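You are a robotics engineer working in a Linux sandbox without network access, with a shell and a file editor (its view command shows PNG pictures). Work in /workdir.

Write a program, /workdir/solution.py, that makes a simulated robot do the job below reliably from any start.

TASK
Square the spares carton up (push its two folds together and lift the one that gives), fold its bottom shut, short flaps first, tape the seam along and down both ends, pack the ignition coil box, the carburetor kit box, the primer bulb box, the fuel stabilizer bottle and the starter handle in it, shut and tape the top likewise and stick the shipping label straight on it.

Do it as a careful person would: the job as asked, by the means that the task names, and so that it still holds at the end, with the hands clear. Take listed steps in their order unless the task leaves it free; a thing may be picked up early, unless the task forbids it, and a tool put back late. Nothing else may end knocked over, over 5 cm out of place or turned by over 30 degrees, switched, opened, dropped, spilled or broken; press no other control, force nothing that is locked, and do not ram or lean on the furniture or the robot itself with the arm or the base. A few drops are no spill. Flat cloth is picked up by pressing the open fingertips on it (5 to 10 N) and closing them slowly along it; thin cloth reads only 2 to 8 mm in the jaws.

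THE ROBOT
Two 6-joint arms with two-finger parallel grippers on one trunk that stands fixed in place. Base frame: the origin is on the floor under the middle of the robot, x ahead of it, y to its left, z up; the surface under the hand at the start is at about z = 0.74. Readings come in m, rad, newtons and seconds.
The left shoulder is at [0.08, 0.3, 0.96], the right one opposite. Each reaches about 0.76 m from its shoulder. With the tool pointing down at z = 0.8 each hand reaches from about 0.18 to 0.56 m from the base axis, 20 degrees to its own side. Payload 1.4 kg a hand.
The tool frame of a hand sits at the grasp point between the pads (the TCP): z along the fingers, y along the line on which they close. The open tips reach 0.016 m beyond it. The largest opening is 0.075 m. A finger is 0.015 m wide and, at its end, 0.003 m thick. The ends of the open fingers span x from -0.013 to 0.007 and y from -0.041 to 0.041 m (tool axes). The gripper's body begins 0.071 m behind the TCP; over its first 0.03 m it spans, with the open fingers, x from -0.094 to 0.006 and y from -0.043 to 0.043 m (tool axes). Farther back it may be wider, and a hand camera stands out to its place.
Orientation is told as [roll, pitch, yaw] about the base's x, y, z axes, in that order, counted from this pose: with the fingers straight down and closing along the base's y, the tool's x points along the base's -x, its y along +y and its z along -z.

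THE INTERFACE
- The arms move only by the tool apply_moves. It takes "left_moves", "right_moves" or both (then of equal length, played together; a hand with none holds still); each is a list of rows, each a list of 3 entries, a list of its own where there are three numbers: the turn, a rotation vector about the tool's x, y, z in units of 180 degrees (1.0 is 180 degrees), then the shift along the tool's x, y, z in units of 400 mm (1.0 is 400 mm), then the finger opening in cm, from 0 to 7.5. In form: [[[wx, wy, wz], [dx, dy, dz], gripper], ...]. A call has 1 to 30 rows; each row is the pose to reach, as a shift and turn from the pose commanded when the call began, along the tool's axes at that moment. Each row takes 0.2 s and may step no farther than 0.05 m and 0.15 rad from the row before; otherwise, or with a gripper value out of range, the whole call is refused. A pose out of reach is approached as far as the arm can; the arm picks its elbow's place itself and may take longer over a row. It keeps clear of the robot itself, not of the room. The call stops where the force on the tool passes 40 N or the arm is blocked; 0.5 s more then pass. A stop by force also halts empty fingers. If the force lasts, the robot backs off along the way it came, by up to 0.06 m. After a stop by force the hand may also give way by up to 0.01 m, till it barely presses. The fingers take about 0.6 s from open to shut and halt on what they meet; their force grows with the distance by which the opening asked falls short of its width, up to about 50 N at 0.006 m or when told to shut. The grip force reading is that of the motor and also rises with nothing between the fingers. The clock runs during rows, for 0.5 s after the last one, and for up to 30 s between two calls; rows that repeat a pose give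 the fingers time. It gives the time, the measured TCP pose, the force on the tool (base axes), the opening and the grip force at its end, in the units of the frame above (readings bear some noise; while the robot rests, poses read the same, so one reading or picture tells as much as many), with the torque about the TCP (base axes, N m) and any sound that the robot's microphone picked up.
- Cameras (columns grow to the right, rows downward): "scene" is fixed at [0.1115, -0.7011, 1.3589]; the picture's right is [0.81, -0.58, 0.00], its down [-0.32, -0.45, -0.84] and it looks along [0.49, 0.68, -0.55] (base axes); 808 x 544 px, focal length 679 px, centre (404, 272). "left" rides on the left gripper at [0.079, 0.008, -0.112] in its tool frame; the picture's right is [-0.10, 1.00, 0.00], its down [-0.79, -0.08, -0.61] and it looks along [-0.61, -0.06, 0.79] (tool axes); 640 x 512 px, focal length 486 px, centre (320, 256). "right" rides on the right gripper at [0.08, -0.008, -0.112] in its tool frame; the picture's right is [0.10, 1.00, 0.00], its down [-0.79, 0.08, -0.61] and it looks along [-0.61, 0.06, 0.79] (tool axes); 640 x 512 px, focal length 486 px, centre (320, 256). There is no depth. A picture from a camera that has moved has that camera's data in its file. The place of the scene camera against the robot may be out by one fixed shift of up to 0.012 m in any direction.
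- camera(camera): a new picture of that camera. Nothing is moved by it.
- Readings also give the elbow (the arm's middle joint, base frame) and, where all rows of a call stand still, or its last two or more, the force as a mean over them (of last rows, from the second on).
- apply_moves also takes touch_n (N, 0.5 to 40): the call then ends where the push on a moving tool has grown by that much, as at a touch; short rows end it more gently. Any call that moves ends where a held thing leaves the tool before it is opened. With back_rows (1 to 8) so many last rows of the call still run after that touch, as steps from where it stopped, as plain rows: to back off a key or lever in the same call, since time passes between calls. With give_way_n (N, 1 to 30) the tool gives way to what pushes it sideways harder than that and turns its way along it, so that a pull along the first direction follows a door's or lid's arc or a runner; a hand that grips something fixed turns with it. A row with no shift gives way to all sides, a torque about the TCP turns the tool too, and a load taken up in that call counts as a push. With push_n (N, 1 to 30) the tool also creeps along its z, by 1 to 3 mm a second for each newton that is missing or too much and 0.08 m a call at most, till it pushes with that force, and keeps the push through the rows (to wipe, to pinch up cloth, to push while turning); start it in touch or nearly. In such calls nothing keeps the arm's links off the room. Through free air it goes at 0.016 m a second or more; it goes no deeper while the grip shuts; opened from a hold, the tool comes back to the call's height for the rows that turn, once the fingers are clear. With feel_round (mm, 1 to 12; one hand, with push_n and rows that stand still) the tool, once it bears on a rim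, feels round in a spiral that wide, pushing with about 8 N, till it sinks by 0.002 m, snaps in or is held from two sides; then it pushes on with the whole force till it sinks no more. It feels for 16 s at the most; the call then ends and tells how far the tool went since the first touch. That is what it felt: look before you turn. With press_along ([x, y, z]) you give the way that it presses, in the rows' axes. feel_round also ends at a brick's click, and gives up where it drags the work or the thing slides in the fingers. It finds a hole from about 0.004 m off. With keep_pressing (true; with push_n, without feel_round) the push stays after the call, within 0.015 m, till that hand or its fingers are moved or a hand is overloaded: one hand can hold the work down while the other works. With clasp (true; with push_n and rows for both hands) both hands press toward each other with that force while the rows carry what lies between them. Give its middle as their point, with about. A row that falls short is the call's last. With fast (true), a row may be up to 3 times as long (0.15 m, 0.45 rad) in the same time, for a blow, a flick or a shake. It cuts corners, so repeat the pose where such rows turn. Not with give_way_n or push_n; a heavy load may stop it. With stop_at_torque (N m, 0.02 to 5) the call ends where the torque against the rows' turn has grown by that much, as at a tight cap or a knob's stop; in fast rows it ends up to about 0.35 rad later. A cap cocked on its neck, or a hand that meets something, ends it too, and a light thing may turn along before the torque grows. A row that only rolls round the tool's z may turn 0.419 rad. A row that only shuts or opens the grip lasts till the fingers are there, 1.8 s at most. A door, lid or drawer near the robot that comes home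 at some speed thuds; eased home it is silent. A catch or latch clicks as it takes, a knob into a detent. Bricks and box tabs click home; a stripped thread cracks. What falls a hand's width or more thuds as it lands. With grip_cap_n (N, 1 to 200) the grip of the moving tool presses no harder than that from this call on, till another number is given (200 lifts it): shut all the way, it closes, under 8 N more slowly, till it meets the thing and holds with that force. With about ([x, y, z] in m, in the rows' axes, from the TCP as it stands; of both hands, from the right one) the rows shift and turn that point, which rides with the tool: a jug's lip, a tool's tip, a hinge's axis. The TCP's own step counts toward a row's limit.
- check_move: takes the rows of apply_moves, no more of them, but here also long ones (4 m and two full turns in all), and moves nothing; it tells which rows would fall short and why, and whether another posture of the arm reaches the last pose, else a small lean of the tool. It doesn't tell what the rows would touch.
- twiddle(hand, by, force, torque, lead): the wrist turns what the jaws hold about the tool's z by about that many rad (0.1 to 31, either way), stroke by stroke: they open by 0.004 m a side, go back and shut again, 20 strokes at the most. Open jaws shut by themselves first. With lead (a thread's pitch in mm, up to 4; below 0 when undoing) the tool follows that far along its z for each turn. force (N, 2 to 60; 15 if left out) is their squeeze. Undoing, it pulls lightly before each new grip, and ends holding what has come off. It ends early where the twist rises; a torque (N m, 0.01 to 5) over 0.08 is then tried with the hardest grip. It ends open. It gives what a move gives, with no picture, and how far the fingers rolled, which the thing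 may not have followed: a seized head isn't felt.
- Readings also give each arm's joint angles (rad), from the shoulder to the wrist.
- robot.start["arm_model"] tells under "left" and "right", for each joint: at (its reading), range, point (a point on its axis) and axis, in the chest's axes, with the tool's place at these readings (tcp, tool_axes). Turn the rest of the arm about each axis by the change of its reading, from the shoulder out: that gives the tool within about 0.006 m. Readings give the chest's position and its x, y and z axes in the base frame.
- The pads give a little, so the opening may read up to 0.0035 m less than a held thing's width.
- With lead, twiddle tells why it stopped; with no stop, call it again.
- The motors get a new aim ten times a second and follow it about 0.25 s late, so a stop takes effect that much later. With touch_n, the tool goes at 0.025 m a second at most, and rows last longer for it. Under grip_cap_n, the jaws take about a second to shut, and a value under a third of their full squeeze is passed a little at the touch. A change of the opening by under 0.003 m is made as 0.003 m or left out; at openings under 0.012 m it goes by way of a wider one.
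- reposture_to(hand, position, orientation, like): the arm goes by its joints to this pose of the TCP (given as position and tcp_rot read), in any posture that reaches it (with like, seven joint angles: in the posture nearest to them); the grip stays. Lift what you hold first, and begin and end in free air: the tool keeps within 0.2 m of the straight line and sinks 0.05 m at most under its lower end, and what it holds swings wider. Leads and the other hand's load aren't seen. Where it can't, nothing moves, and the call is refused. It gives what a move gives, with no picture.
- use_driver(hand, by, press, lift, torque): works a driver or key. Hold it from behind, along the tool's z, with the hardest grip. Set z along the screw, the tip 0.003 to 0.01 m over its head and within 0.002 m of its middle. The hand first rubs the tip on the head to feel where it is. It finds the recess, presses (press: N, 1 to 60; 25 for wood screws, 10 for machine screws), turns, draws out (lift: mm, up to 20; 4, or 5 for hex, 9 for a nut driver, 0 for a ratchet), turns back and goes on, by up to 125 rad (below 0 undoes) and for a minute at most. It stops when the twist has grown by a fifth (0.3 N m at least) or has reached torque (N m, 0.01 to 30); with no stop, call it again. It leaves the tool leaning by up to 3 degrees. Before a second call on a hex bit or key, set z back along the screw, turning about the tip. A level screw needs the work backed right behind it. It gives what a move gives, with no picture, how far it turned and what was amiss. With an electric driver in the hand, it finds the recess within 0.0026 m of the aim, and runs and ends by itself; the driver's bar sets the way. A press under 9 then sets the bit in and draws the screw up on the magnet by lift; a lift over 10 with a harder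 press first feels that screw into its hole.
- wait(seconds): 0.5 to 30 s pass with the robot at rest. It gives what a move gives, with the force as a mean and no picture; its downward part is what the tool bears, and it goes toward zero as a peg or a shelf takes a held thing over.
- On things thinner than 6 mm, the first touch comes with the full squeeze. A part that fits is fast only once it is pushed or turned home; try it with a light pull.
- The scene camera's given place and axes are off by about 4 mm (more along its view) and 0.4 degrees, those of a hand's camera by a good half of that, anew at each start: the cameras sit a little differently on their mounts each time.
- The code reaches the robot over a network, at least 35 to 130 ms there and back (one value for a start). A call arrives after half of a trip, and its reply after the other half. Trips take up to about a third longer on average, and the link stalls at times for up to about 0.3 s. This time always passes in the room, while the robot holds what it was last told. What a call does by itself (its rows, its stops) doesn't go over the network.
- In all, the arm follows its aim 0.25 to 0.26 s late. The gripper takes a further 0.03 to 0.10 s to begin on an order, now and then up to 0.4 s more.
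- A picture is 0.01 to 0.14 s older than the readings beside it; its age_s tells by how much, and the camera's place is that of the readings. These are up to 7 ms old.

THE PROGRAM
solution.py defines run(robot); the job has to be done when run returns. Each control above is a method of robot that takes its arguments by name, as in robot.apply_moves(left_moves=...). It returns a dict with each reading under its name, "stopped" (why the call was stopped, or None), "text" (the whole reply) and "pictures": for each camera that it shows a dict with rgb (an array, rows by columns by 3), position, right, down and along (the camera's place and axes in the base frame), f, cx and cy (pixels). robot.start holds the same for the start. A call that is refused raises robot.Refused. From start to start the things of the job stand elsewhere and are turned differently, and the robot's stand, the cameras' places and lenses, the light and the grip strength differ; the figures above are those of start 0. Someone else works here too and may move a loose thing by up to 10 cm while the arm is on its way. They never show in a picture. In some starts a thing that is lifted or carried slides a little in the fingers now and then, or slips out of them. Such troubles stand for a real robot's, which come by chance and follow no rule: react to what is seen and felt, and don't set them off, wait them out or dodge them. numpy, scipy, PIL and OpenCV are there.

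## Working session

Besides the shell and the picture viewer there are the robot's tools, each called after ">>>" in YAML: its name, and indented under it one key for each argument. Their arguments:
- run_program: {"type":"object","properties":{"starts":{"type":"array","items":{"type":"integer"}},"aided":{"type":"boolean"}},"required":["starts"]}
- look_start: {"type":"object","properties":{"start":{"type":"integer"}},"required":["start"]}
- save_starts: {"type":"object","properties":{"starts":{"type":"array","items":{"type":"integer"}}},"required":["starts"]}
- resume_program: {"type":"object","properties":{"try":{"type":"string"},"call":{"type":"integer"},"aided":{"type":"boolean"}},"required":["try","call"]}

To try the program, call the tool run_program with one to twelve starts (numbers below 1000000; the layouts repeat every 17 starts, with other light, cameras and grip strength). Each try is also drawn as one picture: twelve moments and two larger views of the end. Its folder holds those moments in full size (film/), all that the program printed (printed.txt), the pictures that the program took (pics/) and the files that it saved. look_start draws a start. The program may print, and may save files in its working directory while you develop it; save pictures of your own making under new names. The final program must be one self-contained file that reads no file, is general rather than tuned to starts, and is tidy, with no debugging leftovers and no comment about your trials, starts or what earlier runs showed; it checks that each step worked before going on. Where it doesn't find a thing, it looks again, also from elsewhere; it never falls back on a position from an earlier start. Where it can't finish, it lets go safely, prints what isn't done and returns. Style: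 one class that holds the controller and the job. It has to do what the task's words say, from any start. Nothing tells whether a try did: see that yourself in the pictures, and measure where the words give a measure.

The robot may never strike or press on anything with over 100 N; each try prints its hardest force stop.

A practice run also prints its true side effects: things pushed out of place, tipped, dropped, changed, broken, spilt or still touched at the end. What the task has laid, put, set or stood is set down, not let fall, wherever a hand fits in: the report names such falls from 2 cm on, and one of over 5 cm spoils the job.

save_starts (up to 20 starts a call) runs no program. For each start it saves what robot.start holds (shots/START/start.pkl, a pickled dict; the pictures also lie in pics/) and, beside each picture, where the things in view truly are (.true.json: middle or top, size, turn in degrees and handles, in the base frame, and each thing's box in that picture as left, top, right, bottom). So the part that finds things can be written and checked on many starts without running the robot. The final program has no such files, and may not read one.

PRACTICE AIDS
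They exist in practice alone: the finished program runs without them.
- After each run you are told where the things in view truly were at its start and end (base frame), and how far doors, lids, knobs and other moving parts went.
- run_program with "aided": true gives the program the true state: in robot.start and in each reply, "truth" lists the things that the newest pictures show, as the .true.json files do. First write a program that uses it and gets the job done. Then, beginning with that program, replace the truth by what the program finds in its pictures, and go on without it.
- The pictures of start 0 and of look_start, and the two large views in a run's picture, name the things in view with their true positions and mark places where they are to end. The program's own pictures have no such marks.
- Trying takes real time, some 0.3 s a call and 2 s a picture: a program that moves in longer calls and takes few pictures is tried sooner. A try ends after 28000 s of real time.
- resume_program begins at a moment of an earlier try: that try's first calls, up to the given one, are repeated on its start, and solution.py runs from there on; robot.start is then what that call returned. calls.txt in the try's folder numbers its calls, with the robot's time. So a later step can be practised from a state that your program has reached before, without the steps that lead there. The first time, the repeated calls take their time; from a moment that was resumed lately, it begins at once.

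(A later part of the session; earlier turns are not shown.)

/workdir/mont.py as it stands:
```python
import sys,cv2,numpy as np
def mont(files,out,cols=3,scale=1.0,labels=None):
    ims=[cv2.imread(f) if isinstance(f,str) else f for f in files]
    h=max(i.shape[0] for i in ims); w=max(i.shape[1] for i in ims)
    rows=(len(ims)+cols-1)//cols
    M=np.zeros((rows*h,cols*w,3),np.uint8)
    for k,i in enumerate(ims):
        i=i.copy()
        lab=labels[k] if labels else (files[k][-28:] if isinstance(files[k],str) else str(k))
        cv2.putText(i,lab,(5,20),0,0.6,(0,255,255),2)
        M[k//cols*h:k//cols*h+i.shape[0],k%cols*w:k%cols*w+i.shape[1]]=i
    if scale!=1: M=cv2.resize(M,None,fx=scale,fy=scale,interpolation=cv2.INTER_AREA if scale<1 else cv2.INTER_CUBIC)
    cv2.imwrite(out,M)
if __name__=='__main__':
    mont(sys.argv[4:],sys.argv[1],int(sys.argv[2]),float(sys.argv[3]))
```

View /workdir/v/a.png

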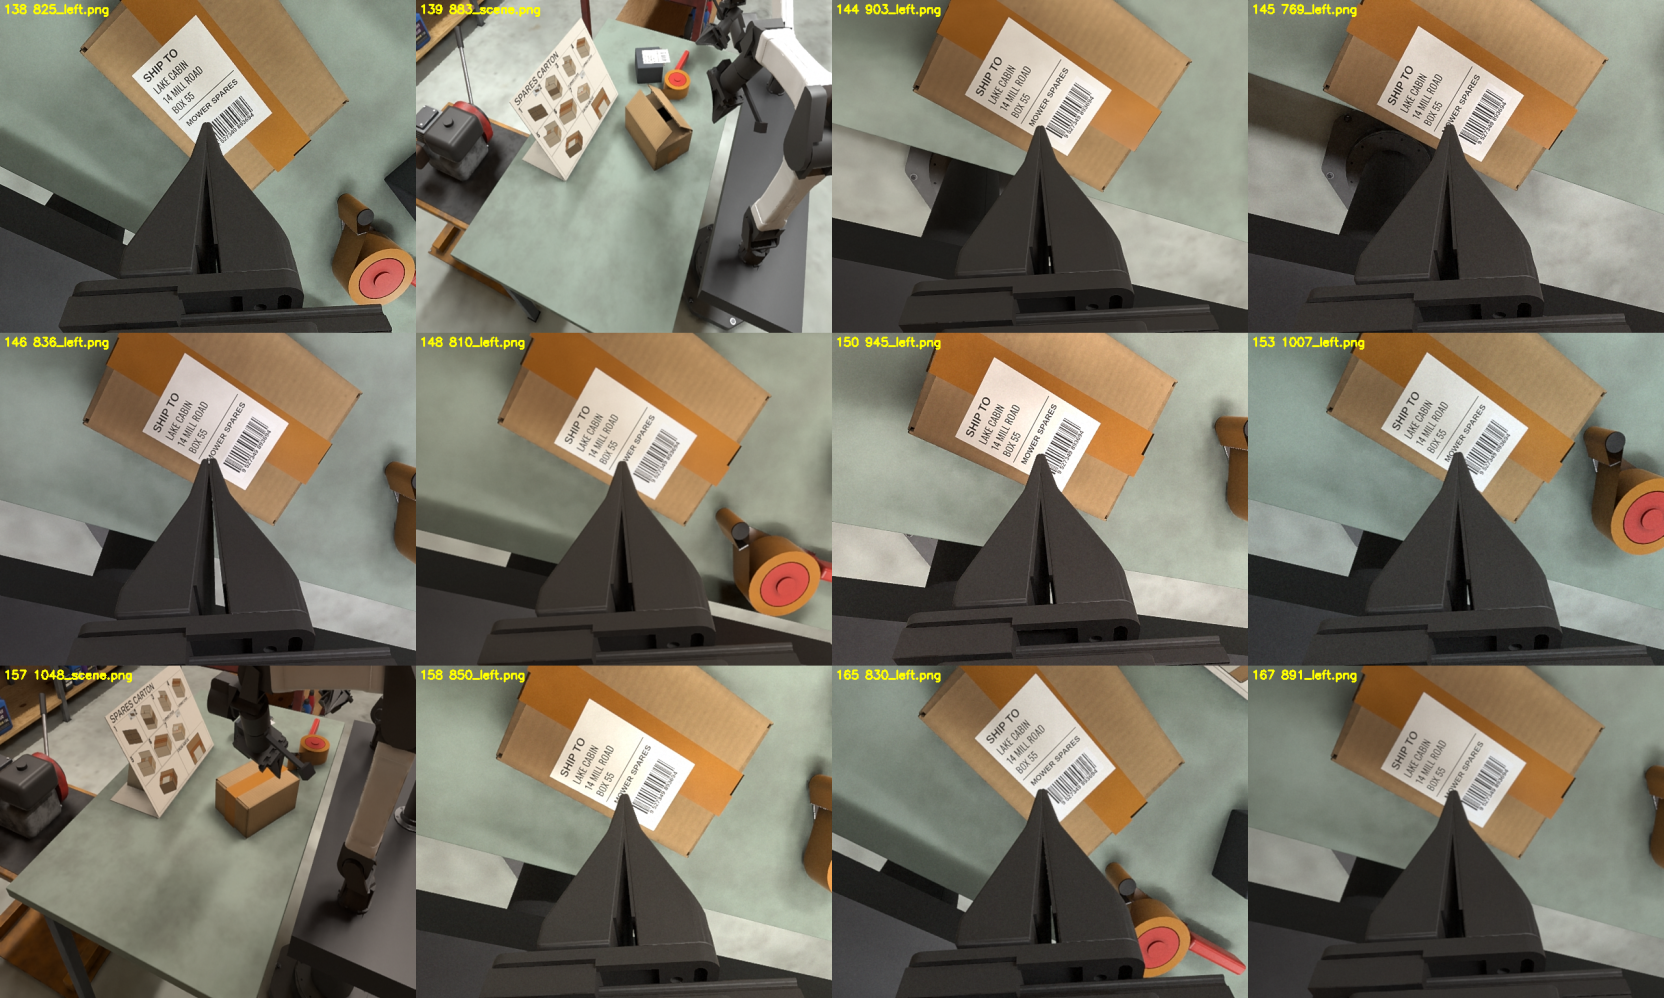

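```bash
cd /workdir && cat p70.py p72.py p73.py | head -90; python3 p70.py 116 && cp v/a.png v/b70.png; python3 p73.py 116 && cp v/a.png v/b73.png; python3 p72.py 116 0 6 && cp v/a.png v/b72a.png; python3 p72.py 116 6 12 && cp v/a.png v/b72b.png; ls -la v/b7*
```

```text
import sys,glob,cv2,numpy as np
from mont import mont
run=sys.argv[1]
ds=sorted(glob.glob(f'runs/{run}_start*'),key=lambda d:int(d.split('start')[1]))
ims=[];lab=[]
for d in ds:
    f=sorted(glob.glob(d+'/film/11_*.png'))[0]
    ims.append(cv2.imread(f)); lab.append(d.split('start')[1])
mont(ims,'v/a.png',3,0.8,lab)
import sys,glob,cv2,numpy as np,re,os,json
from mont import mont
run=sys.argv[1]; a,b=int(sys.argv[2]),int(sys.argv[3])
ds=sorted(glob.glob(f'runs/{run}_start*'),key=lambda d:int(d.split('start')[1]))[a:b]
ims=[];lab=[]
for d in ds:
    fs=sorted(glob.glob(d+'/pics/*.json'),key=lambda f:int(os.path.basename(f).split('_')[0]))
    n=[int(os.path.basename(f).split('_')[0]) for f in fs]
    found=[]
    for i in range(len(fs)-2):
        if n[i]>290 and 'scene' in fs[i] and 'right' in fs[i+1] and 'left' in fs[i+2] and n[i+2]-n[i]<=9 and n[i+1]-n[i]>=2 and n[i+2]-n[i+1]>=2:
            if json.load(open(fs[i+2]))['along'][2]>-0.5: found.append(i)
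    print(d,[n[i] for i in found])
    if len(found)>2:
        lo=[i for i in found if n[i]<n[-1]*0.62]; hi=[i for i in found if n[i]>=n[-1]*0.62]
        found=lo[-1:]+hi[-1:]
    found=(found+found)[:2]
    for i in found:
        for k in (1,2):
            ims.append(cv2.imread(fs[i+k][:-4]+'png')[:400]); lab.append(d.split('start')[1]+' '+os.path.basename(fs[i+k])[:-5])
mont(ims,'v/a.png',4,0.6,lab)
import sys,glob,cv2,numpy as np,re,os,json
from mont import mont
run=sys.argv[1]
ds=sorted(glob.glob(f'runs/{run}_start*'),key=lambda d:int(d.split('start')[1]))
ims=[];lab=[]
for d in ds:
    fs=sorted(glob.glob(d+'/pics/*.json'),key=lambda f:int(os.path.basename(f).split('_')[0]))
    calls=[l.split() for l in open(d+'/calls.txt')]
    cams=[int(c[0]) for c in calls if c[3]=='camera']
    shots=[f for f in fs if not os.path.basename(f).startswith('000')]
    waits=[k for k,c in enumerate(calls) if c[3]=='wait' and float(c[1])-float(calls[k-1][1])>9]
    w=int(calls[waits[-1]][0])
    k=max(i for i,c in enumerate(cams) if c<w)+len(shots)-len(cams)
    # back from the last crease: check (3), look (3), check (3), look (3)
    pick=[f for f in shots[k-11:k-8] if 'scene' not in f][:2]
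    print(d,len(cams),len(shots),[os.path.basename(f) for f in pick])
    for f in (pick+pick)[:2]:
        ims.append(cv2.imread(f[:-4]+'png')[:400,100:540]); lab.append(d.split('start')[1]+' '+os.path.basename(f)[:-5])
mont(ims,'v/a.png',6,0.68,lab)
runs/116_start138 213 213 ['623_left.json', '625_right.json']
runs/116_start139 243 243 ['650_left.json', '652_right.json']
runs/116_start144 222 222 ['702_left.json', '704_right.json']
runs/116_start145 213 213 ['577_left.json', '579_right.json']
runs/116_start146 219 219 ['637_left.json', '639_right.json']
runs/116_start148 225 225 ['618_left.json', '620_right.json']
runs/116_start150 252 252 ['704_left.json', '706_right.json']
runs/116_start153 264 264 ['794_left.json', '796_right.json']
runs/116_start157 289 289 ['730_left.json', '732_right.json']
runs/116_start158 219 219 ['648_left.json', '650_right.json']
runs/116_start165 225 225 ['605_left.json', '607_right.json']
runs/116_start167 222 222 ['691_left.json', '693_right.json']
runs/116_start138 [357, 767]
runs/116_start139 [346]
runs/116_start144 [400, 848]
runs/116_start145 [313, 717]
runs/116_start146 [424, 779]
runs/116_start148 [374, 753]
runs/116_start150 [403, 890]
runs/116_start153 [518, 951]
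runs/116_start157 [351, 865]
runs/116_start158 [394, 797]
runs/116_start165 [370, 773]
runs/116_start167 [372, 837]
-rw-r--r-- 1 agent agent 2533560 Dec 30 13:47 v/b70.png
-rw-r--r-- 1 agent agent 3464421 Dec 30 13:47 v/b72a.png
-rw-r--r-- 1 agent agent 3451364 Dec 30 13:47 v/b72b.png
-rw-r--r-- 1 agent agent 2991569 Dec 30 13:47 v/b73.png
```

View /workdir/v/b72a.png

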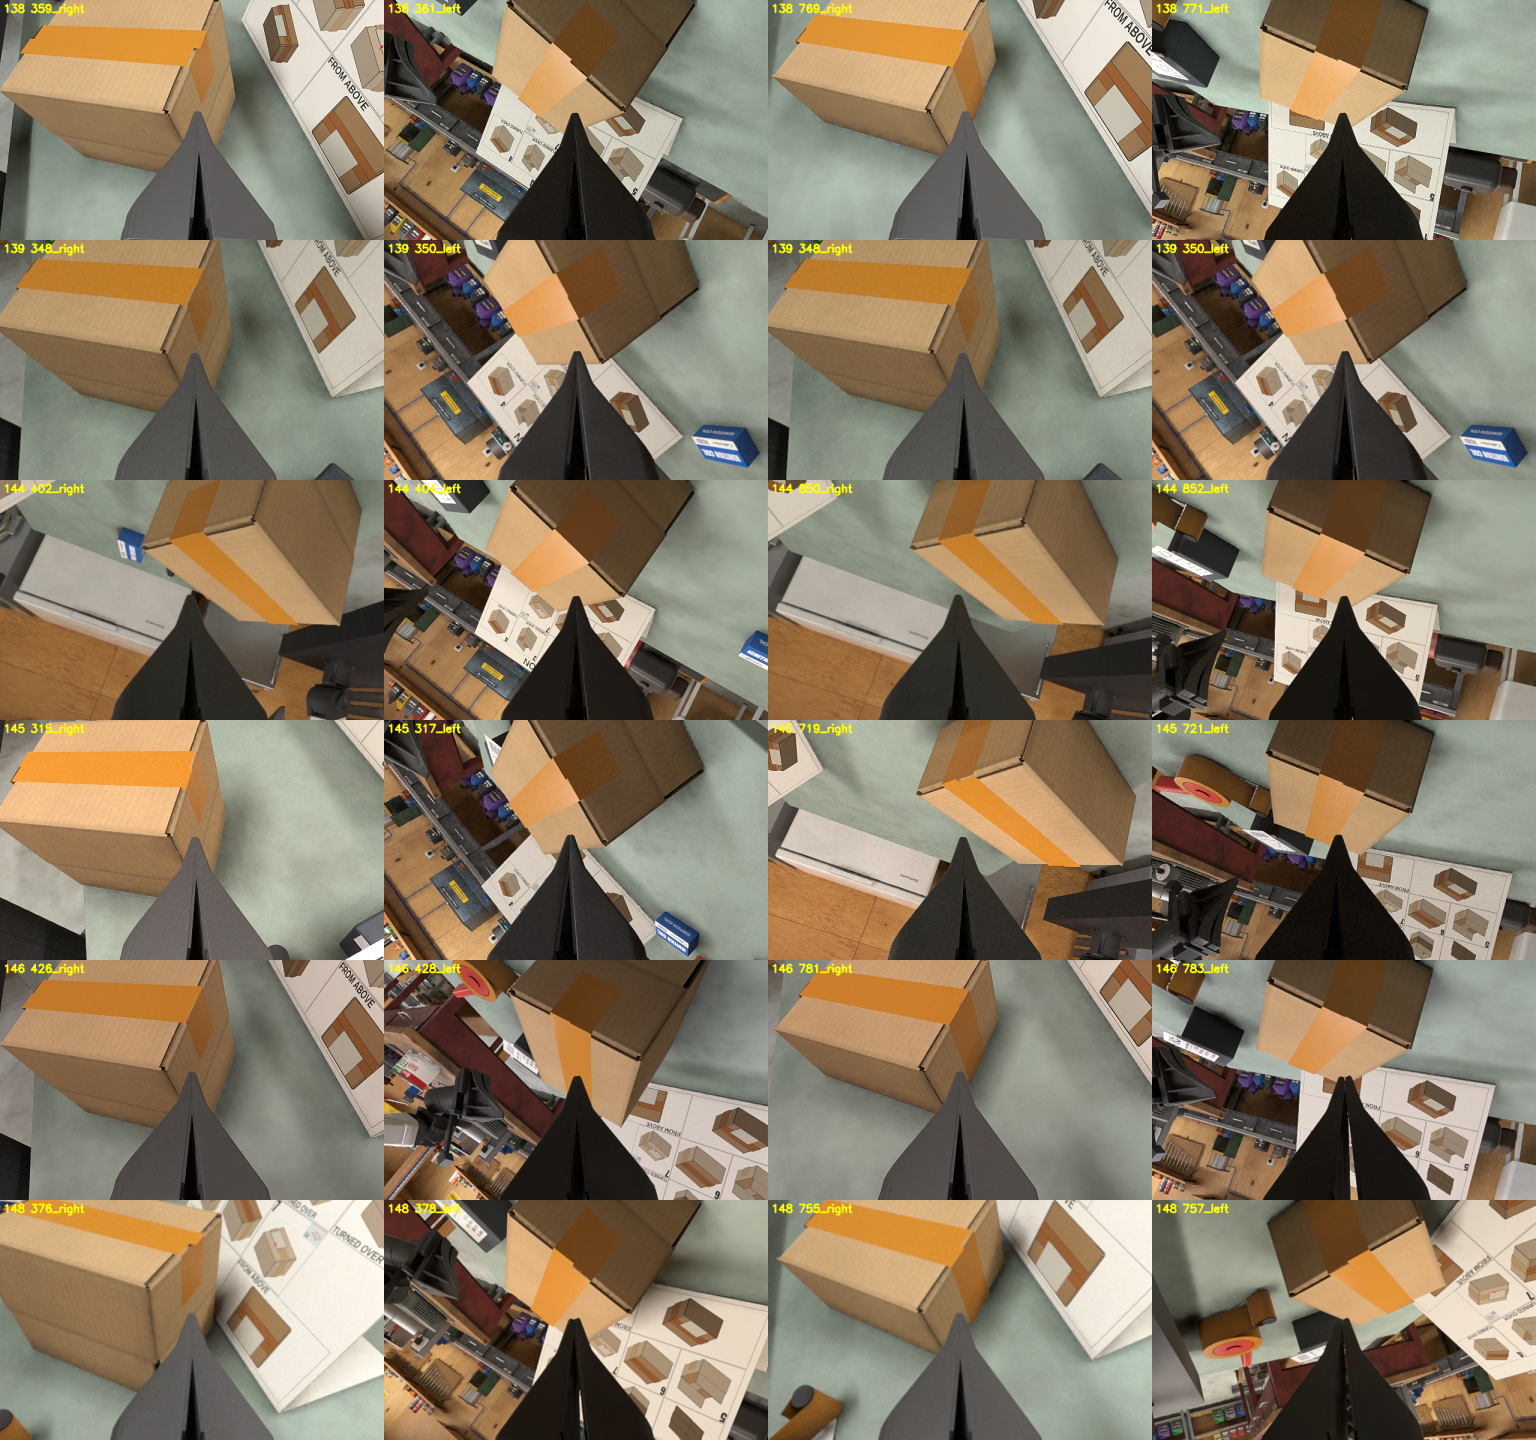

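View /workdir/v/b72b.png

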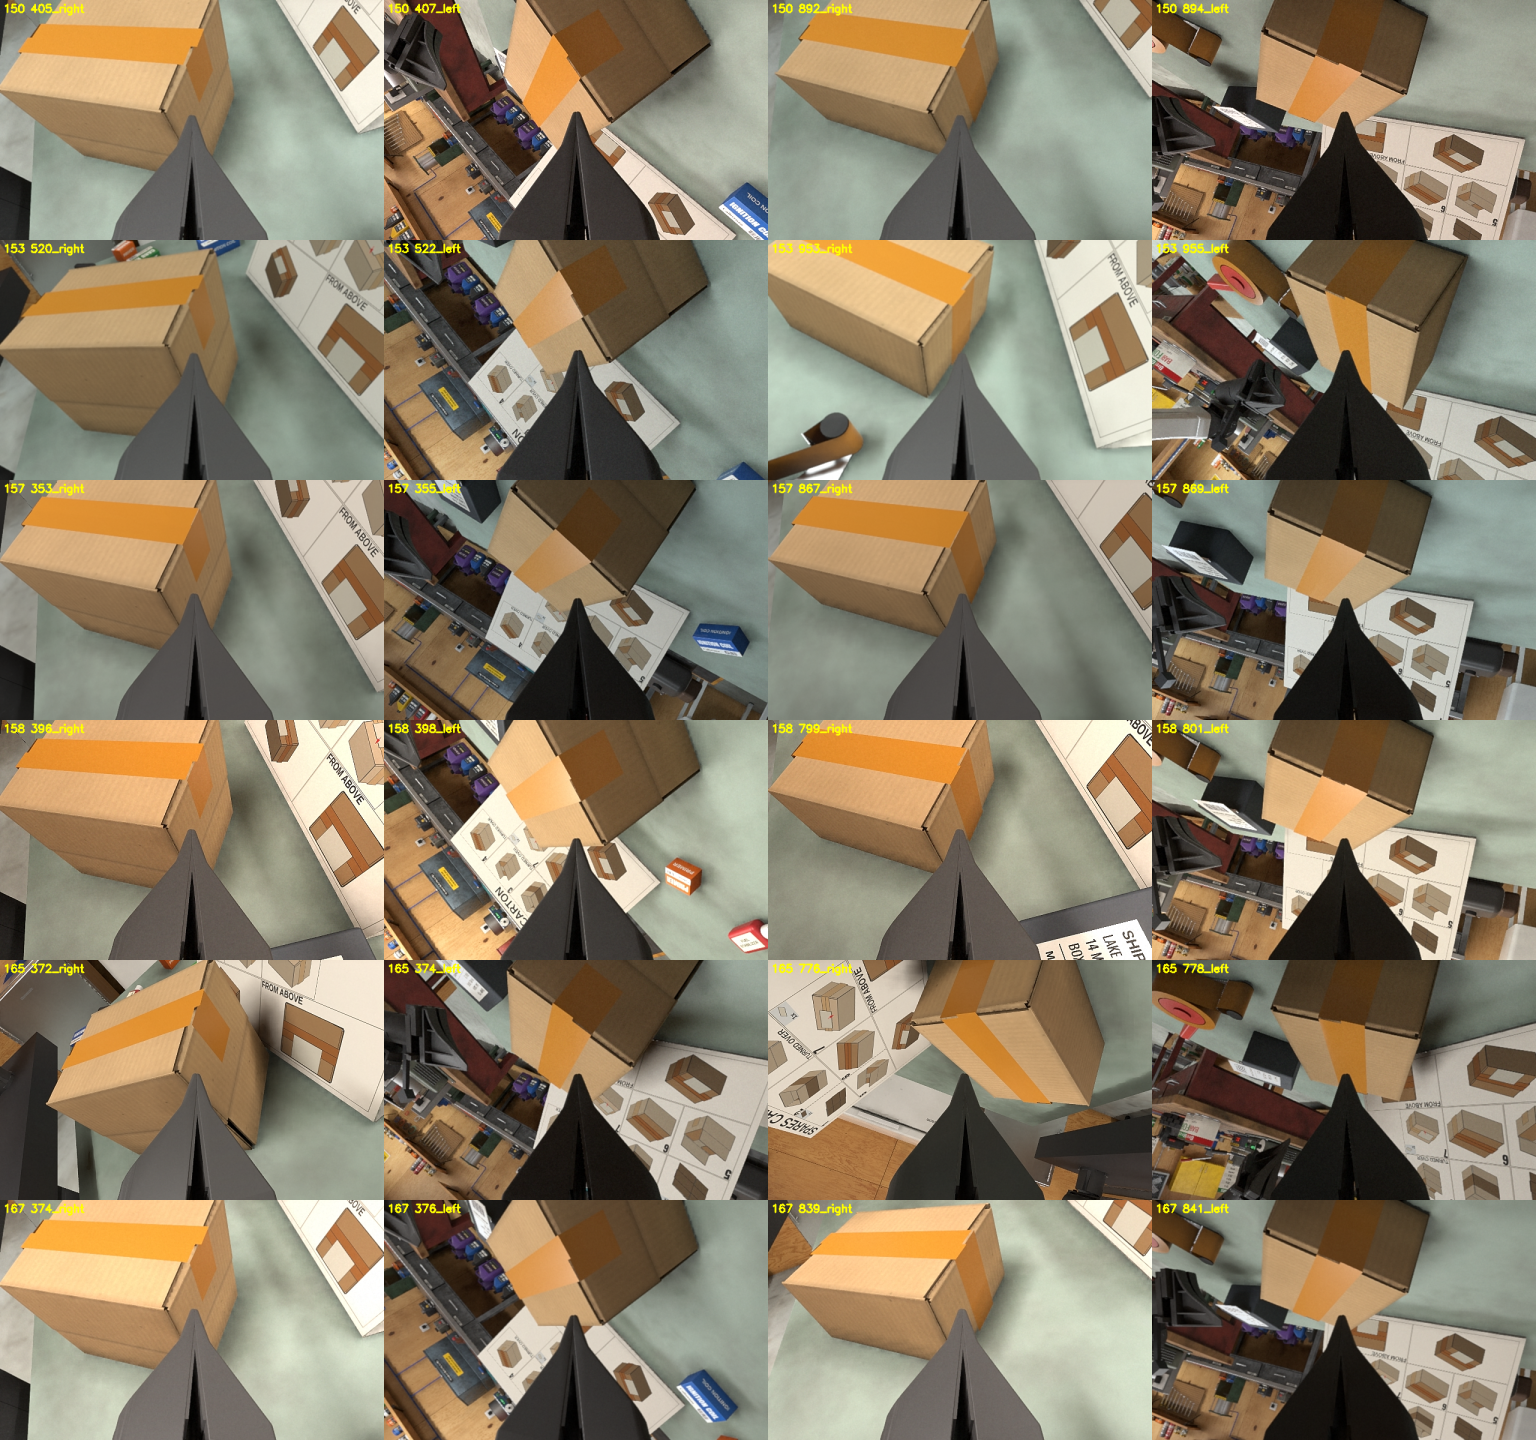

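View /workdir/v/b73.png

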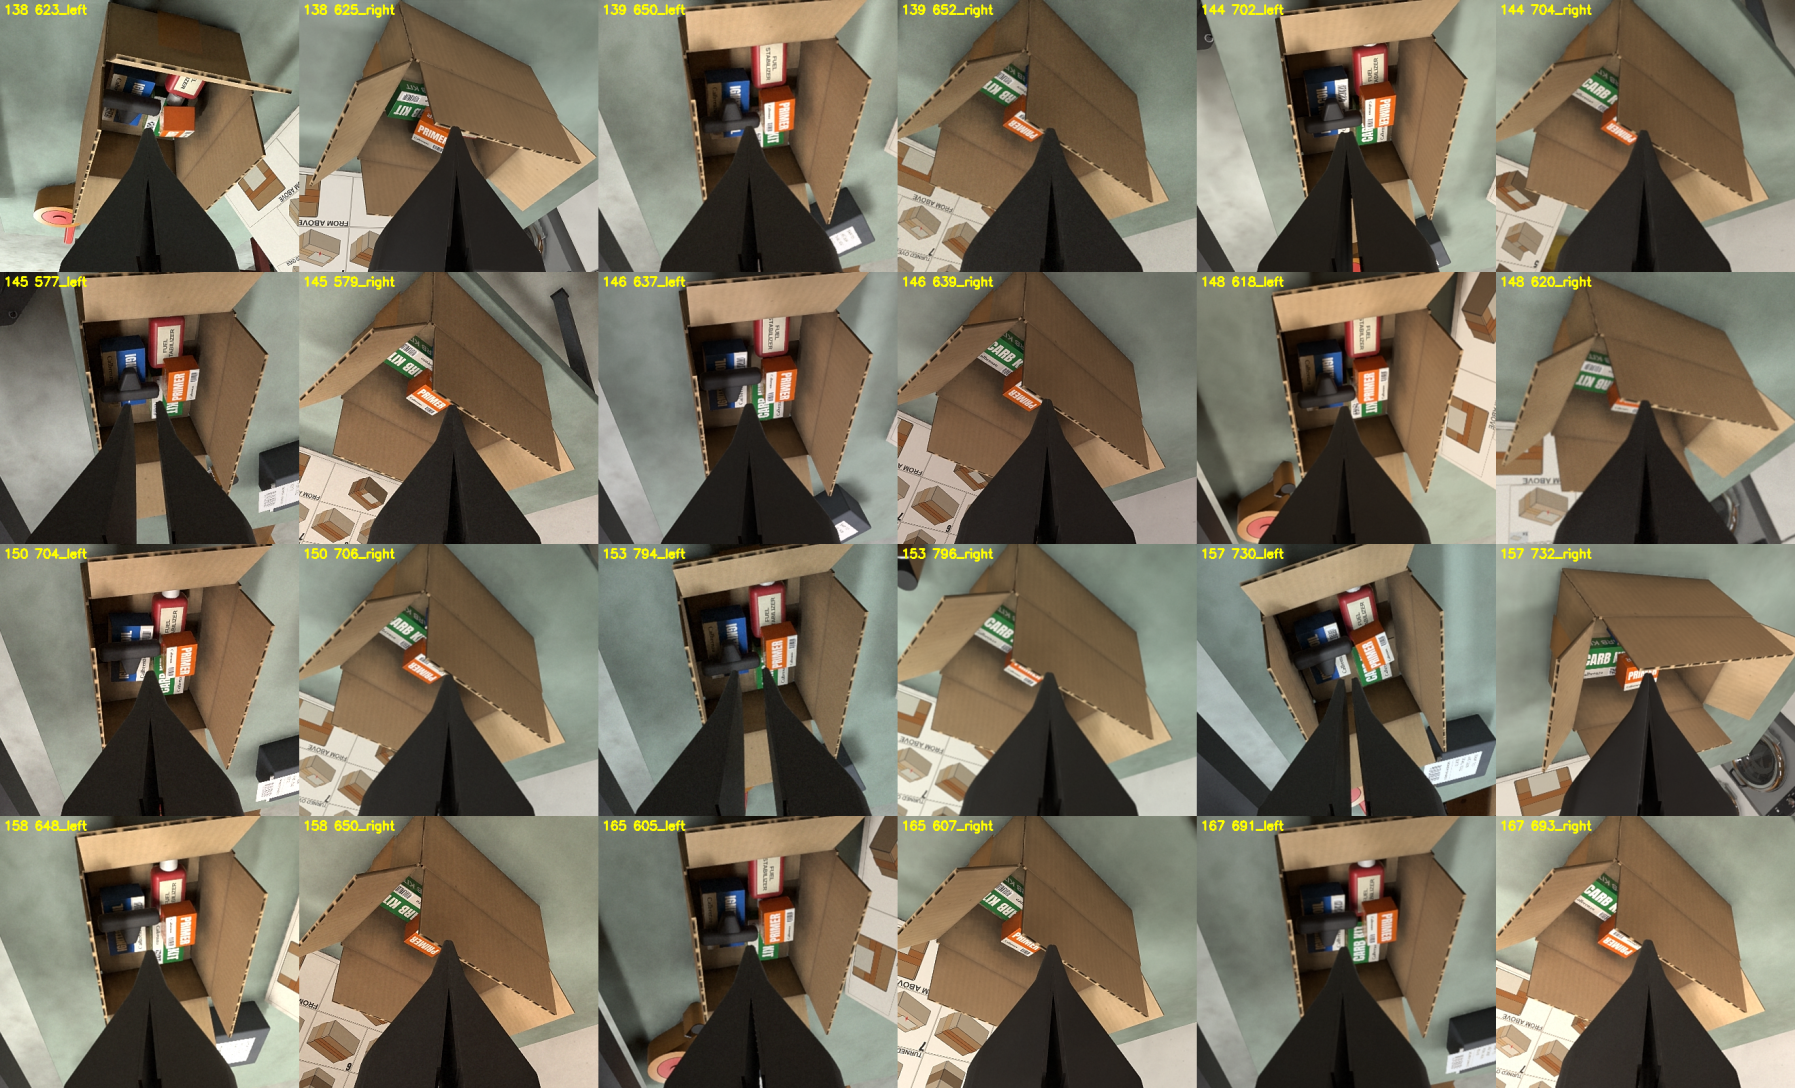

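```bash
cd /workdir; cat runs/116_start139/printed.txt | cut -c1-220; sed -n 700,790p runs/116_start139/calls.txt | cut -c1-150; ls runs/116_start139
```

```text
Trouble: the primer bulb box wasn't gripped as it should be
Trouble: the tape gun has slipped out of the right hand
Trouble: the tape gun wasn't gripped as it should be
Trouble: the tape gun wasn't gripped as it should be
Trouble: the tape gun wasn't gripped as it should be
Trouble: the tape gun wasn't gripped as it should be
Trouble: the tape gun wasn't gripped as it should be
Trouble: the tape gun wasn't gripped as it should be
Trouble: the tape gun wasn't where it had been
Not done: taping the top, labelling the carton, making sure of the label
700 1189.8 s apply_moves
701 1191.2 s apply_moves
702 1194.2 s apply_moves
703 1194.3 s camera
704 1194.4 s camera
705 1194.5 s camera
706 1199.1 s apply_moves
707 1201.5 s apply_moves
708 1202.3 s reposture_to
709 1203.1 s reposture_to
710 1203.9 s apply_moves
711 1205.5 s apply_moves
712 1207.1 s apply_moves
713 1209.2 s apply_moves
714 1209.2 s camera
715 1211.7 s apply_moves
716 1211.8 s camera
717 1211.9 s camera
718 1214.5 s apply_moves
719 1214.6 s camera
720 1214.8 s camera
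721 1218.2 s apply_moves
722 1221.6 s apply_moves
723 1221.7 s camera
724 1222.9 s apply_moves
725 1224.5 s apply_moves
726 1226.5 s apply_moves
727 1228.3 s apply_moves
728 1230.1 s apply_moves
729 1231.7 s apply_moves
730 1233.3 s apply_moves
731 1236.8 s apply_moves
732 1236.8 s camera
733 1239.3 s apply_moves
734 1239.4 s camera
735 1239.5 s camera
736 1242.5 s apply_moves
737 1242.6 s camera
738 1242.7 s camera
739 1246.3 s apply_moves
740 1249.8 s apply_moves
741 1249.9 s camera
742 1251.1 s apply_moves
743 1252.7 s apply_moves
744 1254.9 s apply_moves
745 1256.7 s apply_moves
746 1258.7 s apply_moves
747 1260.3 s apply_moves
748 1261.9 s apply_moves
749 1265.4 s apply_moves
750 1265.5 s camera
751 1268.0 s apply_moves
752 1268.1 s camera
753 1268.2 s camera
754 1271.3 s apply_moves
755 1271.4 s camera
756 1271.5 s camera
757 1275.0 s apply_moves
758 1278.7 s apply_moves
759 1278.8 s camera
760 1280.1 s apply_moves
761 1281.1 s apply_moves
762 1282.1 s apply_moves
763 1283.7 s apply_moves
764 1285.7 s apply_moves
765 1287.5 s apply_moves
766 1288.7 s apply_moves
767 1290.3 s apply_moves
768 1291.9 s apply_moves
769 1295.5 s apply_moves
770 1295.6 s camera
771 1298.8 s apply_moves
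772 1298.9 s camera
773 1299.0 s camera
774 1302.0 s apply_moves
775 1302.1 s camera
776 1302.3 s camera
777 1305.8 s apply_moves
778 1309.1 s apply_moves
779 1309.2 s camera
780 1310.4 s apply_moves
781 1311.4 s apply_moves
782 1312.4 s apply_moves
783 1314.0 s apply_moves
784 1316.0 s apply_moves
785 1317.8 s apply_moves
786 1319.0 s apply_moves
787 1320.6 s apply_moves
788 1322.2 s apply_moves
789 1325.3 s apply_moves
790 1325.3 s camera
calls.txt
film
film.png
pics
printed.txt
solution.py
```

```bash
cd /workdir && cat src/e_look.py
```

```text
    # ------------------------------------------------------------ seeing

    def photo(self, source, held=True):
        """Takes a picture; the arms are left out of it, and so is what they hold unless held is False."""
        shot = self.robot.camera(camera=source)["pictures"][source]
        picture = SimpleNamespace(source=source, focal=shot["f"], centre=vec(shot["cx"], shot["cy"]), told=camera_pose(shot))
        if source in HANDS:
            arm, (eye, axes) = self.arm[source], picture.told
            R = axes @ arm.mount[1].T
            q = inverse(arm, eye - R @ arm.mount[0], R)[0]
            picture.q = q[0] + FLEX * (own_weight(arm, q) + self.load_torques(source, q, self.hand[source].push))[0]
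        self.place_cameras([picture])
        cover = []
        for h, hand in self.hand.items():
            carried = np.r_[hand_balls(SIDE[h], 100 * self.reading[h + "_width"]), hand.held[:None if held else 0]]
            centres, radii = arm_balls(self.arm[h], self.posture(h), carried)
            cover += list(centres[0][:, None] + (radii + (0.006 if h == source else 0.015))[:, None, None] * unit(CUBE))
        hidden = shadow(picture, cover)
        hidden[410:] |= source in HANDS
        picture.image = develop(shot["rgb"], hidden)
        if self.tints:
            balance(picture, self.tints[source])
        self.keep(picture, shot, cover)  #D
        return picture

    def photos(self, **options):
        return [self.photo(source, **options) for source in ("scene", *HANDS)]

    def place_cameras(self, pictures):
        """Gives pictures the places from which they were truly taken."""
        for picture in pictures:
            if picture.source == "scene":
                picture.eye, picture.axes = picture.told[0] + self.scene_error[:3], picture.told[1] @ turn(self.scene_error[3:])
        for h, arm in self.arm.items():
            own = [picture for picture in pictures if picture.source == h]
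            if own:
                p, R, _, _ = forward(arm, np.array([picture.q for picture in own]) + arm.error[:6])
                eyes = p + arm.error[6:9] + R @ (arm.mount[0] + arm.error[9:12])
                for picture, eye, axes in zip(own, eyes, R @ arm.mount[1] @ turn(arm.error[12:])):
                    picture.eye, picture.axes = eye, axes

    def view(self, h, target, distance, unlike=(), facing=ZERO, held=True, above=11):
        """Takes a hand, with its fingers shut, to look at a spot, and gives its picture in a list (empty if it can't).

        The arm's posture is as little like those of the pictures given as can be, or else near the present one.
        Where the spot is on a face, facing is its normal. It shows so many degrees above the picture's middle."""
        arm, hand, boxes = self.arm[h], self.hand[h], self.obstacles()
        backs = np.array([level(a) * cos(b) + UP * sin(b) for a, b in product(range(0, 360, 15), range(30, 79, 12))])
        R = np.array([frame(-back, np.cross(back, UP)) for back in backs])[:, None] @ about(UP, np.arange(0, 360, 20))
        R = R.reshape(-1, 3, 3) @ (arm.mount[1] @ about(X, above)).T
        eyes = np.repeat(target + distance * backs, 18, 0)
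        p = eyes - R @ arm.mount[0]
        q, others = self.solve(h, p, R)[0], [picture.q for picture in unlike if picture.source == h]
        costs = -0.5 * np.min([norm((q - other) * vec(1.5, 1, 1, 1, 1, 0.6)) for other in others], 0) if others else 0
        costs = costs + 0.08 * np.abs(q - hand.q).sum(1) + 2 * np.maximum(0.1 - SIDE[h] * (p - target)[:, 1], 0)
        hidden = blocked(eyes, eyes + 0.6 * (target - eyes), self.obstacles("unknown"), 1)
        costs = costs + 2 * hidden - 2 * np.repeat(backs @ facing, 18)
        for _ in range(3):
            k, _ = self.best(h, [(p, R, boxes, (), self.balls(OTHER[h]))], costs, 0)
            if k is None:
                break
            if self.route(h, q[k], 0) is not None:
                self.travel(h, p[k], R[k], 0)
                return [self.photo(h, held)]
            costs = costs + 9 * (norm(q - q[k]) < 0.6)
        print("   no view", h, target)  #D
        return []

    def scan(self, bearings, reaches):
        """Pictures of the table round both arms."""
        pictures = []
        for h in HANDS:
            for bearing, reach in product(bearings, reaches):
                pictures += self.view(h, COLUMN * vec(1, SIDE[h], 1) + reach * level(SIDE[h] * bearing) + TABLE * UP, 0.52)
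            self.park(h)
        return pictures

    def match(self, name, thing, pictures, reaches=FAR, spread=(*POSE_SPREAD, 1e-5)):
        """The thing as it best fits the pictures near where it is thought to be, and how well it fits, from 0 to 1.

        The spread tells how far off its x, y, turn and height may be. The gun's handle and roll must both fit,
        since either alone looks the same when it is turned."""
        def changed(values):
            new = shifted(thing, values)
            if name != "carton":
                return altered(new, origin=new.origin + values[3] * UP)
            return altered(standing(new, skew=new.skew + values[3]), flaps=new.flaps + values[4:].reshape(2, 4))

        if name == "carton":
            loose = [1e-3 if end in thing.taped else 12 if (2 * end - 1) * thing.axes[2, 2] > 0.5 else 1 for end in (BOTTOM, TOP)]
            spread = (*POSE_SPREAD, 1 if thing.taped else 8, *np.repeat(loose, 4))
        spread, others = np.array(spread), self.obstacles(name, "unknown")
        values, share, seen = fit(lambda trial: parts_of(name, changed(trial)), 0 * spread, spread, pictures, reaches, others)
        for part in parts_of(name, changed(values)) * (name == "tape gun"):
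            _, own, points = fit(lambda _: [part], (), (), pictures, (), others)
            share = min(share, 0.25 + own * min(1, points / 20))
        return altered(changed(values), seen=seen), share * min(1, seen / 30)

    def seek(self, name, thing, pictures, reach):
        """The likeliest poses of a thing within reach of where it was."""
        face = thing.axes @ SHAPES[name][0][1] if name == "leaflet" else np.eye(3)
        bearings = np.arange(-60, 61, 10) if name == "carton" and reach < 0.5 else np.arange(0, 360, 10)
        others = self.obstacles(name, "unknown")[1:]
        changes = search(parts_of(name, thing), thing.origin, face, pictures, others, reach, bearings, self.on_table, self.random)
        return [shifted(thing, change) for change in changes]

    def find(self, name, guesses, pictures, reach=0.2):
        """The best match to one of the guesses, or, where none is good, to what lies within reach of them."""
        def better(old, new):
            """A match that is tried later has to be clearly better, and for the carton not just by showing less of it."""
            old_worth, new_worth = ((2 * share - 1) * thing.seen for thing, share in (old, new))
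            return new if new[1] > old[1] + 0.02 and (name != "carton" or new_worth > old_worth) else old

        def likeliest():
            return reduce(better, found)

        found = [self.match(name, guess, pictures) for guess in guesses if reach < 0.5]
        for guess in guesses:
            if not found or likeliest()[1] < (0.8 if name == "carton" else 0.7):
                found += [self.match(name, pose, pictures, (0.08, 0.05) * (name == "leaflet") + FAR)
                          for pose in self.seek(name, guess, pictures, reach)]
        found += [self.match(name, twin, pictures) for twin in twins(name, likeliest()[0])]
        self.judge(name, found)  #D
        return likeliest()

    def calibrate(self, pictures, reaches):
        """Fits the errors of the arms and cameras to the pictures of the things that are known; tells how well they fit."""
        things = {name: thing for name, thing in self.things.items() if name in LOOKS} | {"carton": self.carton}

        def placed(values):
            return {name: shifted(thing, change) for (name, thing), change in zip(things.items(), values[36:].reshape(-1, 3))}

        def build(values):
            self.arm["left"].error, self.arm["right"].error, self.scene_error = np.split(values[:36], [15, 30])
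            self.place_cameras(pictures)
            return [part for name, thing in placed(values).items() for part in parts_of(name, thing)]

        now = np.r_[self.arm["left"].error, self.arm["right"].error, self.scene_error, np.zeros(3 * len(things))]
        spread = np.r_[ARM_SPREAD, ARM_SPREAD, SCENE_SPREAD, np.tile(POSE_SPREAD, len(things))]
        values, share, _ = fit(build, now, spread, pictures, reaches, FURNITURE)
        self.things.update(placed(values))
        self.carton = self.things.pop("carton")
        for h in HANDS:
            self.hand[h].q = self.posture(h)
        print("   calibrated", len(pictures), round(share, 2))  #D
        return share

    def slot_depth(self, carton, pictures):
        """How much darker the flat carton is where the slots between the flaps of its upper layer should be."""
        middle, along, _, half = walls(carton)
        spots = middle[3] - along[3] * half[3] + np.outer(np.r_[0.056:0.115:0.006, -0.056:-0.115:-0.006], carton.axes[:, 2])
        spots = spots[:, None] + np.outer(np.linspace(-0.012, 0.012, 17), along[0])
        values = np.concatenate([sample(picture.image, project(picture, spots)[0]) for picture in pictures])
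        light = values[values[..., 3].min(1) == 255, :, 2]
        return np.sum(np.median(light, 1) - light.min(1))

    def learn_tints(self, pictures):
        """Takes each camera's tint from the table round the flat carton."""
        spots = (self.carton.origin + self.random.uniform(-0.27, 0.27, (3000, 3))) * vec(1, 1, 0) + TABLE * UP
        spots = spots[np.abs(box_distance(spots, panels(self.carton)).min(1) - 0.04) < 0.025]
        self.tints = {source: table_tint([picture for picture in pictures if picture.source == source], spots)
                      for source in ("scene", *HANDS)}
        for picture in pictures:
            balance(picture, self.tints[picture.source])

    def find_flat_carton(self, pictures):
        """Finds the flat carton and, from it, roughly the errors of the arms and cameras; adds to the pictures."""
        self.carton = self.seek("carton", flat_carton(0.3, 0, 0), pictures, 0.7)[0]
        for h in HANDS:
            for _ in range(3):
                pictures += self.view(h, self.carton.origin, 0.48, pictures)
            self.park(h)
        self.calibrate(pictures, (0.05, 0.04) + FAR)
        self.carton = max((shifted(self.carton, (0, 0, a)) for a in (0, 180)), key=lambda c: self.slot_depth(c, pictures))
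        if self.calibrate(pictures, FAR) < 0.65:
            raise RuntimeError("the flat carton wasn't seen well")
        self.learn_tints(pictures)

    def find_table(self, pictures):
        """Fits the table's top, from the leaflet that stands near its back edge."""
        leaflet = self.things["leaflet"]
        guess = altered(leaflet, origin=leaflet.origin - 0.195 * leaflet.axes[:, 1])

        def top(change):
            return [(shifted(guess, change).origin, shifted(guess, change).axes, vec(0.6, 0.345, 0.0005))]

        change = fit(lambda trial: [(top(trial), "bare")], ZERO, vec(0.04, 0.04, 8), pictures,
                     (0.12, 0.08, 0.05, 0.03, 0.02), self.obstacles()[1:])[0]
        print("   table", change)  #D
        self.table = top(change)[0]

    def survey(self):
        """Finds all things, and from them the errors of the arms and cameras. The hands stay high till all is known."""
        self.things, self.carton, self.tints = {"unknown": make_thing(ZERO, np.eye(3))}, None, {}
        for h in HANDS:
            self.park(h)
        pictures = [self.photo("scene")]
        for scan in SCANS:
            pictures += self.scan(*scan)
            if self.carton is None:
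                self.find_flat_carton(pictures)
            for least in (0.5, 0.38):
                for name in [name for name in ON_TABLE if name not in self.things]:
                    thing, share = self.find(name, [make_thing(vec(0.3, 0, TABLE), np.eye(3))], pictures, 0.7)
                    if share > (least if name == "leaflet" or scan == SCANS[-1] else 0.5):
                        self.things[name] = thing
                self.calibrate(pictures, FAR)
            missing = [name for name in ON_TABLE if name not in self.things]
            if not missing:
                break
        else:
            raise RuntimeError("not found: " + ", ".join(missing))
        del self.things["unknown"]
        self.find_table(pictures)
        for h, names in (("left", list(SPARES)[:3]), ("right", ("tape gun", "label feeder"))):
            for distance in (0.26, 0.33, 0.26, 0.33):
                pictures += self.view(h, self.carton.origin, distance, pictures)
            for name in names:
                pictures += self.view(h, self.things[name].origin, 0.26, pictures)
            self.park(h)
        self.calibrate(pictures, NEAR)
        if self.match("carton", self.carton, pictures, ())[1] < 0.7:
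            raise RuntimeError("the carton has moved while it was being looked at")

    def place_carton(self, carton):
        """Takes this for the carton; what has been packed in it has gone along."""
        spin = about(UP, wrap(heading(carton.axes[:, 0]) - heading(self.carton.axes[:, 0]), 180))
        for name, thing in self.things.items():
            if name in SPARES and carton.taped and min(carton.axes[2, 2], self.carton.axes[2, 2]) > 0.9 and self.packed(name):
                self.things[name] = make_thing(carton.origin + spin @ (thing.origin - self.carton.origin), spin @ thing.axes)
        self.carton = carton

    def see_carton(self):
        """Looks where the carton is, in which of its possible states, and at what lies round it; gives the pictures."""
        pictures = []
        for tips in ((), (), (90, 180, 270)):
            for h in HANDS:
                if not self.hand[h].load:
                    pictures += self.view(h, self.carton.origin, 0.44, pictures)
            pictures.append(self.photo("scene"))
            tipped = [standing(self.carton, axes=self.carton.axes @ about(X, tip)) for tip in tips if self.carton.skew > 75]
            carton, share = self.find("carton", [self.carton, *self.maybe, *tipped], pictures)
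            if share > 0.55:
                self.place_carton(carton)
                self.maybe = []
                break
        else:
            raise RuntimeError("the carton isn't seen as it should be")
        for name, thing in self.things.items():
            there, share = self.match(name, thing, pictures, ())
            if there.seen > 25 and share < 0.25 and not self.packed(name):
                there, share = self.find(name, [thing], pictures)
                self.things[name] = there if share > 0.7 and norm(there.origin - thing.origin) < 0.13 else thing
        return pictures

    def check_carton(self):
        """Makes sure, just before it is touched, that the carton is still where it was."""
        pictures = self.photos()
        if any(self.match("carton", self.carton, pictures, reaches)[1] < least for reaches, least in (((), 0.3), (NEAR, 0.4))):
            carton, share = self.find("carton", [self.carton], pictures)
            if share > 0.5 and np.ptp([walls(carton)[0], walls(self.carton)[0]], axis=0).max() > 0.012:
                self.place_carton(carton)
                raise RuntimeError("the carton has been moved")

    def see_near(self, name, h, guess, enough=0.5):
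        """The thing as it lies near a guess, on whichever of its sides, or None; looks from as many places as it takes."""
        guesses, pictures, likely = [lying(name, guess.origin, axes) for axes in (guess.axes, *RESTS[name])], [], guess
        for distance, count, least in ((0.3, 1, 0.7), (0.42, 4, 0.85), (0.3, 4, enough)):
            pictures += self.view(h, vec(*likely.origin[:2], TABLE), distance, pictures) + [self.photo("scene")]
            thing, share = self.find(name, guesses[:count], pictures)
            if share > least - 0.02 * self.failures and self.on_table(thing.origin) > -0.02:
                return thing
            likely = thing if share > 0.35 and count > 1 else guess
        return None

    def see(self, name, h):
        """Looks where a thing lies: near where it was, else all over the table."""
        thing, pictures = self.see_near(name, h, self.things[name]), []
        for scan in SCANS:
            if thing is None:
                pictures += self.scan(*scan)
                likely, share = self.find(name, [lying(name, vec(0.3, 0), axes) for axes in RESTS[name]], pictures, 0.7)
                thing = self.see_near(name, HANDS[int(likely.origin[1] < 0)], likely, 0.7) if share > 0.3 else None
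        if thing is None:
            raise RuntimeError(f"the {name} isn't to be seen")
        self.things[name] = thing
        return thing

    def approach(self, h, name, grasp, grip):
        """Takes a hand to a pose that is given in a thing's axes, and makes sure from there where the thing lies."""
        old = self.things[name]
        self.travel(h, *gripping(old, grasp), grip)
        pictures, spread = [self.photo(h)], (0.008, 0.008, 8, 0.006)
        (thing, share), *others = [self.match(name, pose, pictures, spread=spread) for pose in [old] + twins(name, old)]
        print("   approach", name[:7], self.off(name, old), "->", self.off(name, thing), "dz %.0f" % (1e3 * (thing.origin[2] - TABLE)), round(share, 2), thing.seen, [round(o[1], 2) for o in others])  #D
        if share > max([0.6] + [other - 0.15 for _, other in others]) and apart(thing, old) < 0.015:
            self.things[name] = thing
            return
        self.doubts[name] += 1
        if apart(self.see(name, h), old) > 0.015:
            raise RuntimeError(f"the {name} wasn't where it had been")
        self.travel(h, *gripping(self.things[name], grasp), grip)

    def see_held(self, h):
        """Looks how far a spare sits off its planned place between the fingers."""
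        name, (place, axes) = self.hand[h].load, self.hand[h].grasp

        def grasp(change):
            return place + axes @ vec(change[0], 0, change[1]), axes @ about(Y, change[2])

        if name in SPARES:
            change, share, _ = fit(lambda trial: parts_of(name, self.held_thing(h, grasp(trial))), ZERO, vec(0.008, 0.005, 6),
                                   [self.photo(h, held=False)], NEAR, FURNITURE)
            print("   held", name[:7], f"#{self.n}", change, round(share, 2))  #D
            if share > 0.8:
                self.hold(h, name, grasp(0.7 * change[0] * X))
```

```bash
cd /workdir && ls runs/116_start139/pics/*.png | xargs -n1 basename | sort -n | awk -F_ '$1>695 && $1<860' | tr '\n' ' '; ls runs/116_start139/film
```

```text
696_right.png 701_left.png 703_right.png 704_scene.png 707_scene.png 708_left.png 709_right.png 724_left.png 726_right.png 727_scene.png 730_right.png 740_scene.png 741_left.png 742_right.png 751_left.png 753_right.png 754_scene.png 756_right.png 757_scene.png 760_right.png 769_left.png 771_right.png 772_scene.png 774_right.png 775_scene.png 778_right.png 787_left.png 789_right.png 790_scene.png 792_right.png 793_scene.png 796_right.png 807_left.png 809_right.png 810_scene.png 812_right.png 813_scene.png 816_right.png 827_left.png 829_right.png 830_scene.png 832_right.png 833_scene.png 836_right.png 848_left.png 850_right.png 851_scene.png 853_right.png 854_scene.png 857_right.png 00_0s.png
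01_135s.png
02_401s.png
03_609s.png
04_850s.png
05_998s.png
06_1110s.png
07_1173s.png
08_1268s.png
09_1329s.png
10_1401s.png
11_1443s.png
```

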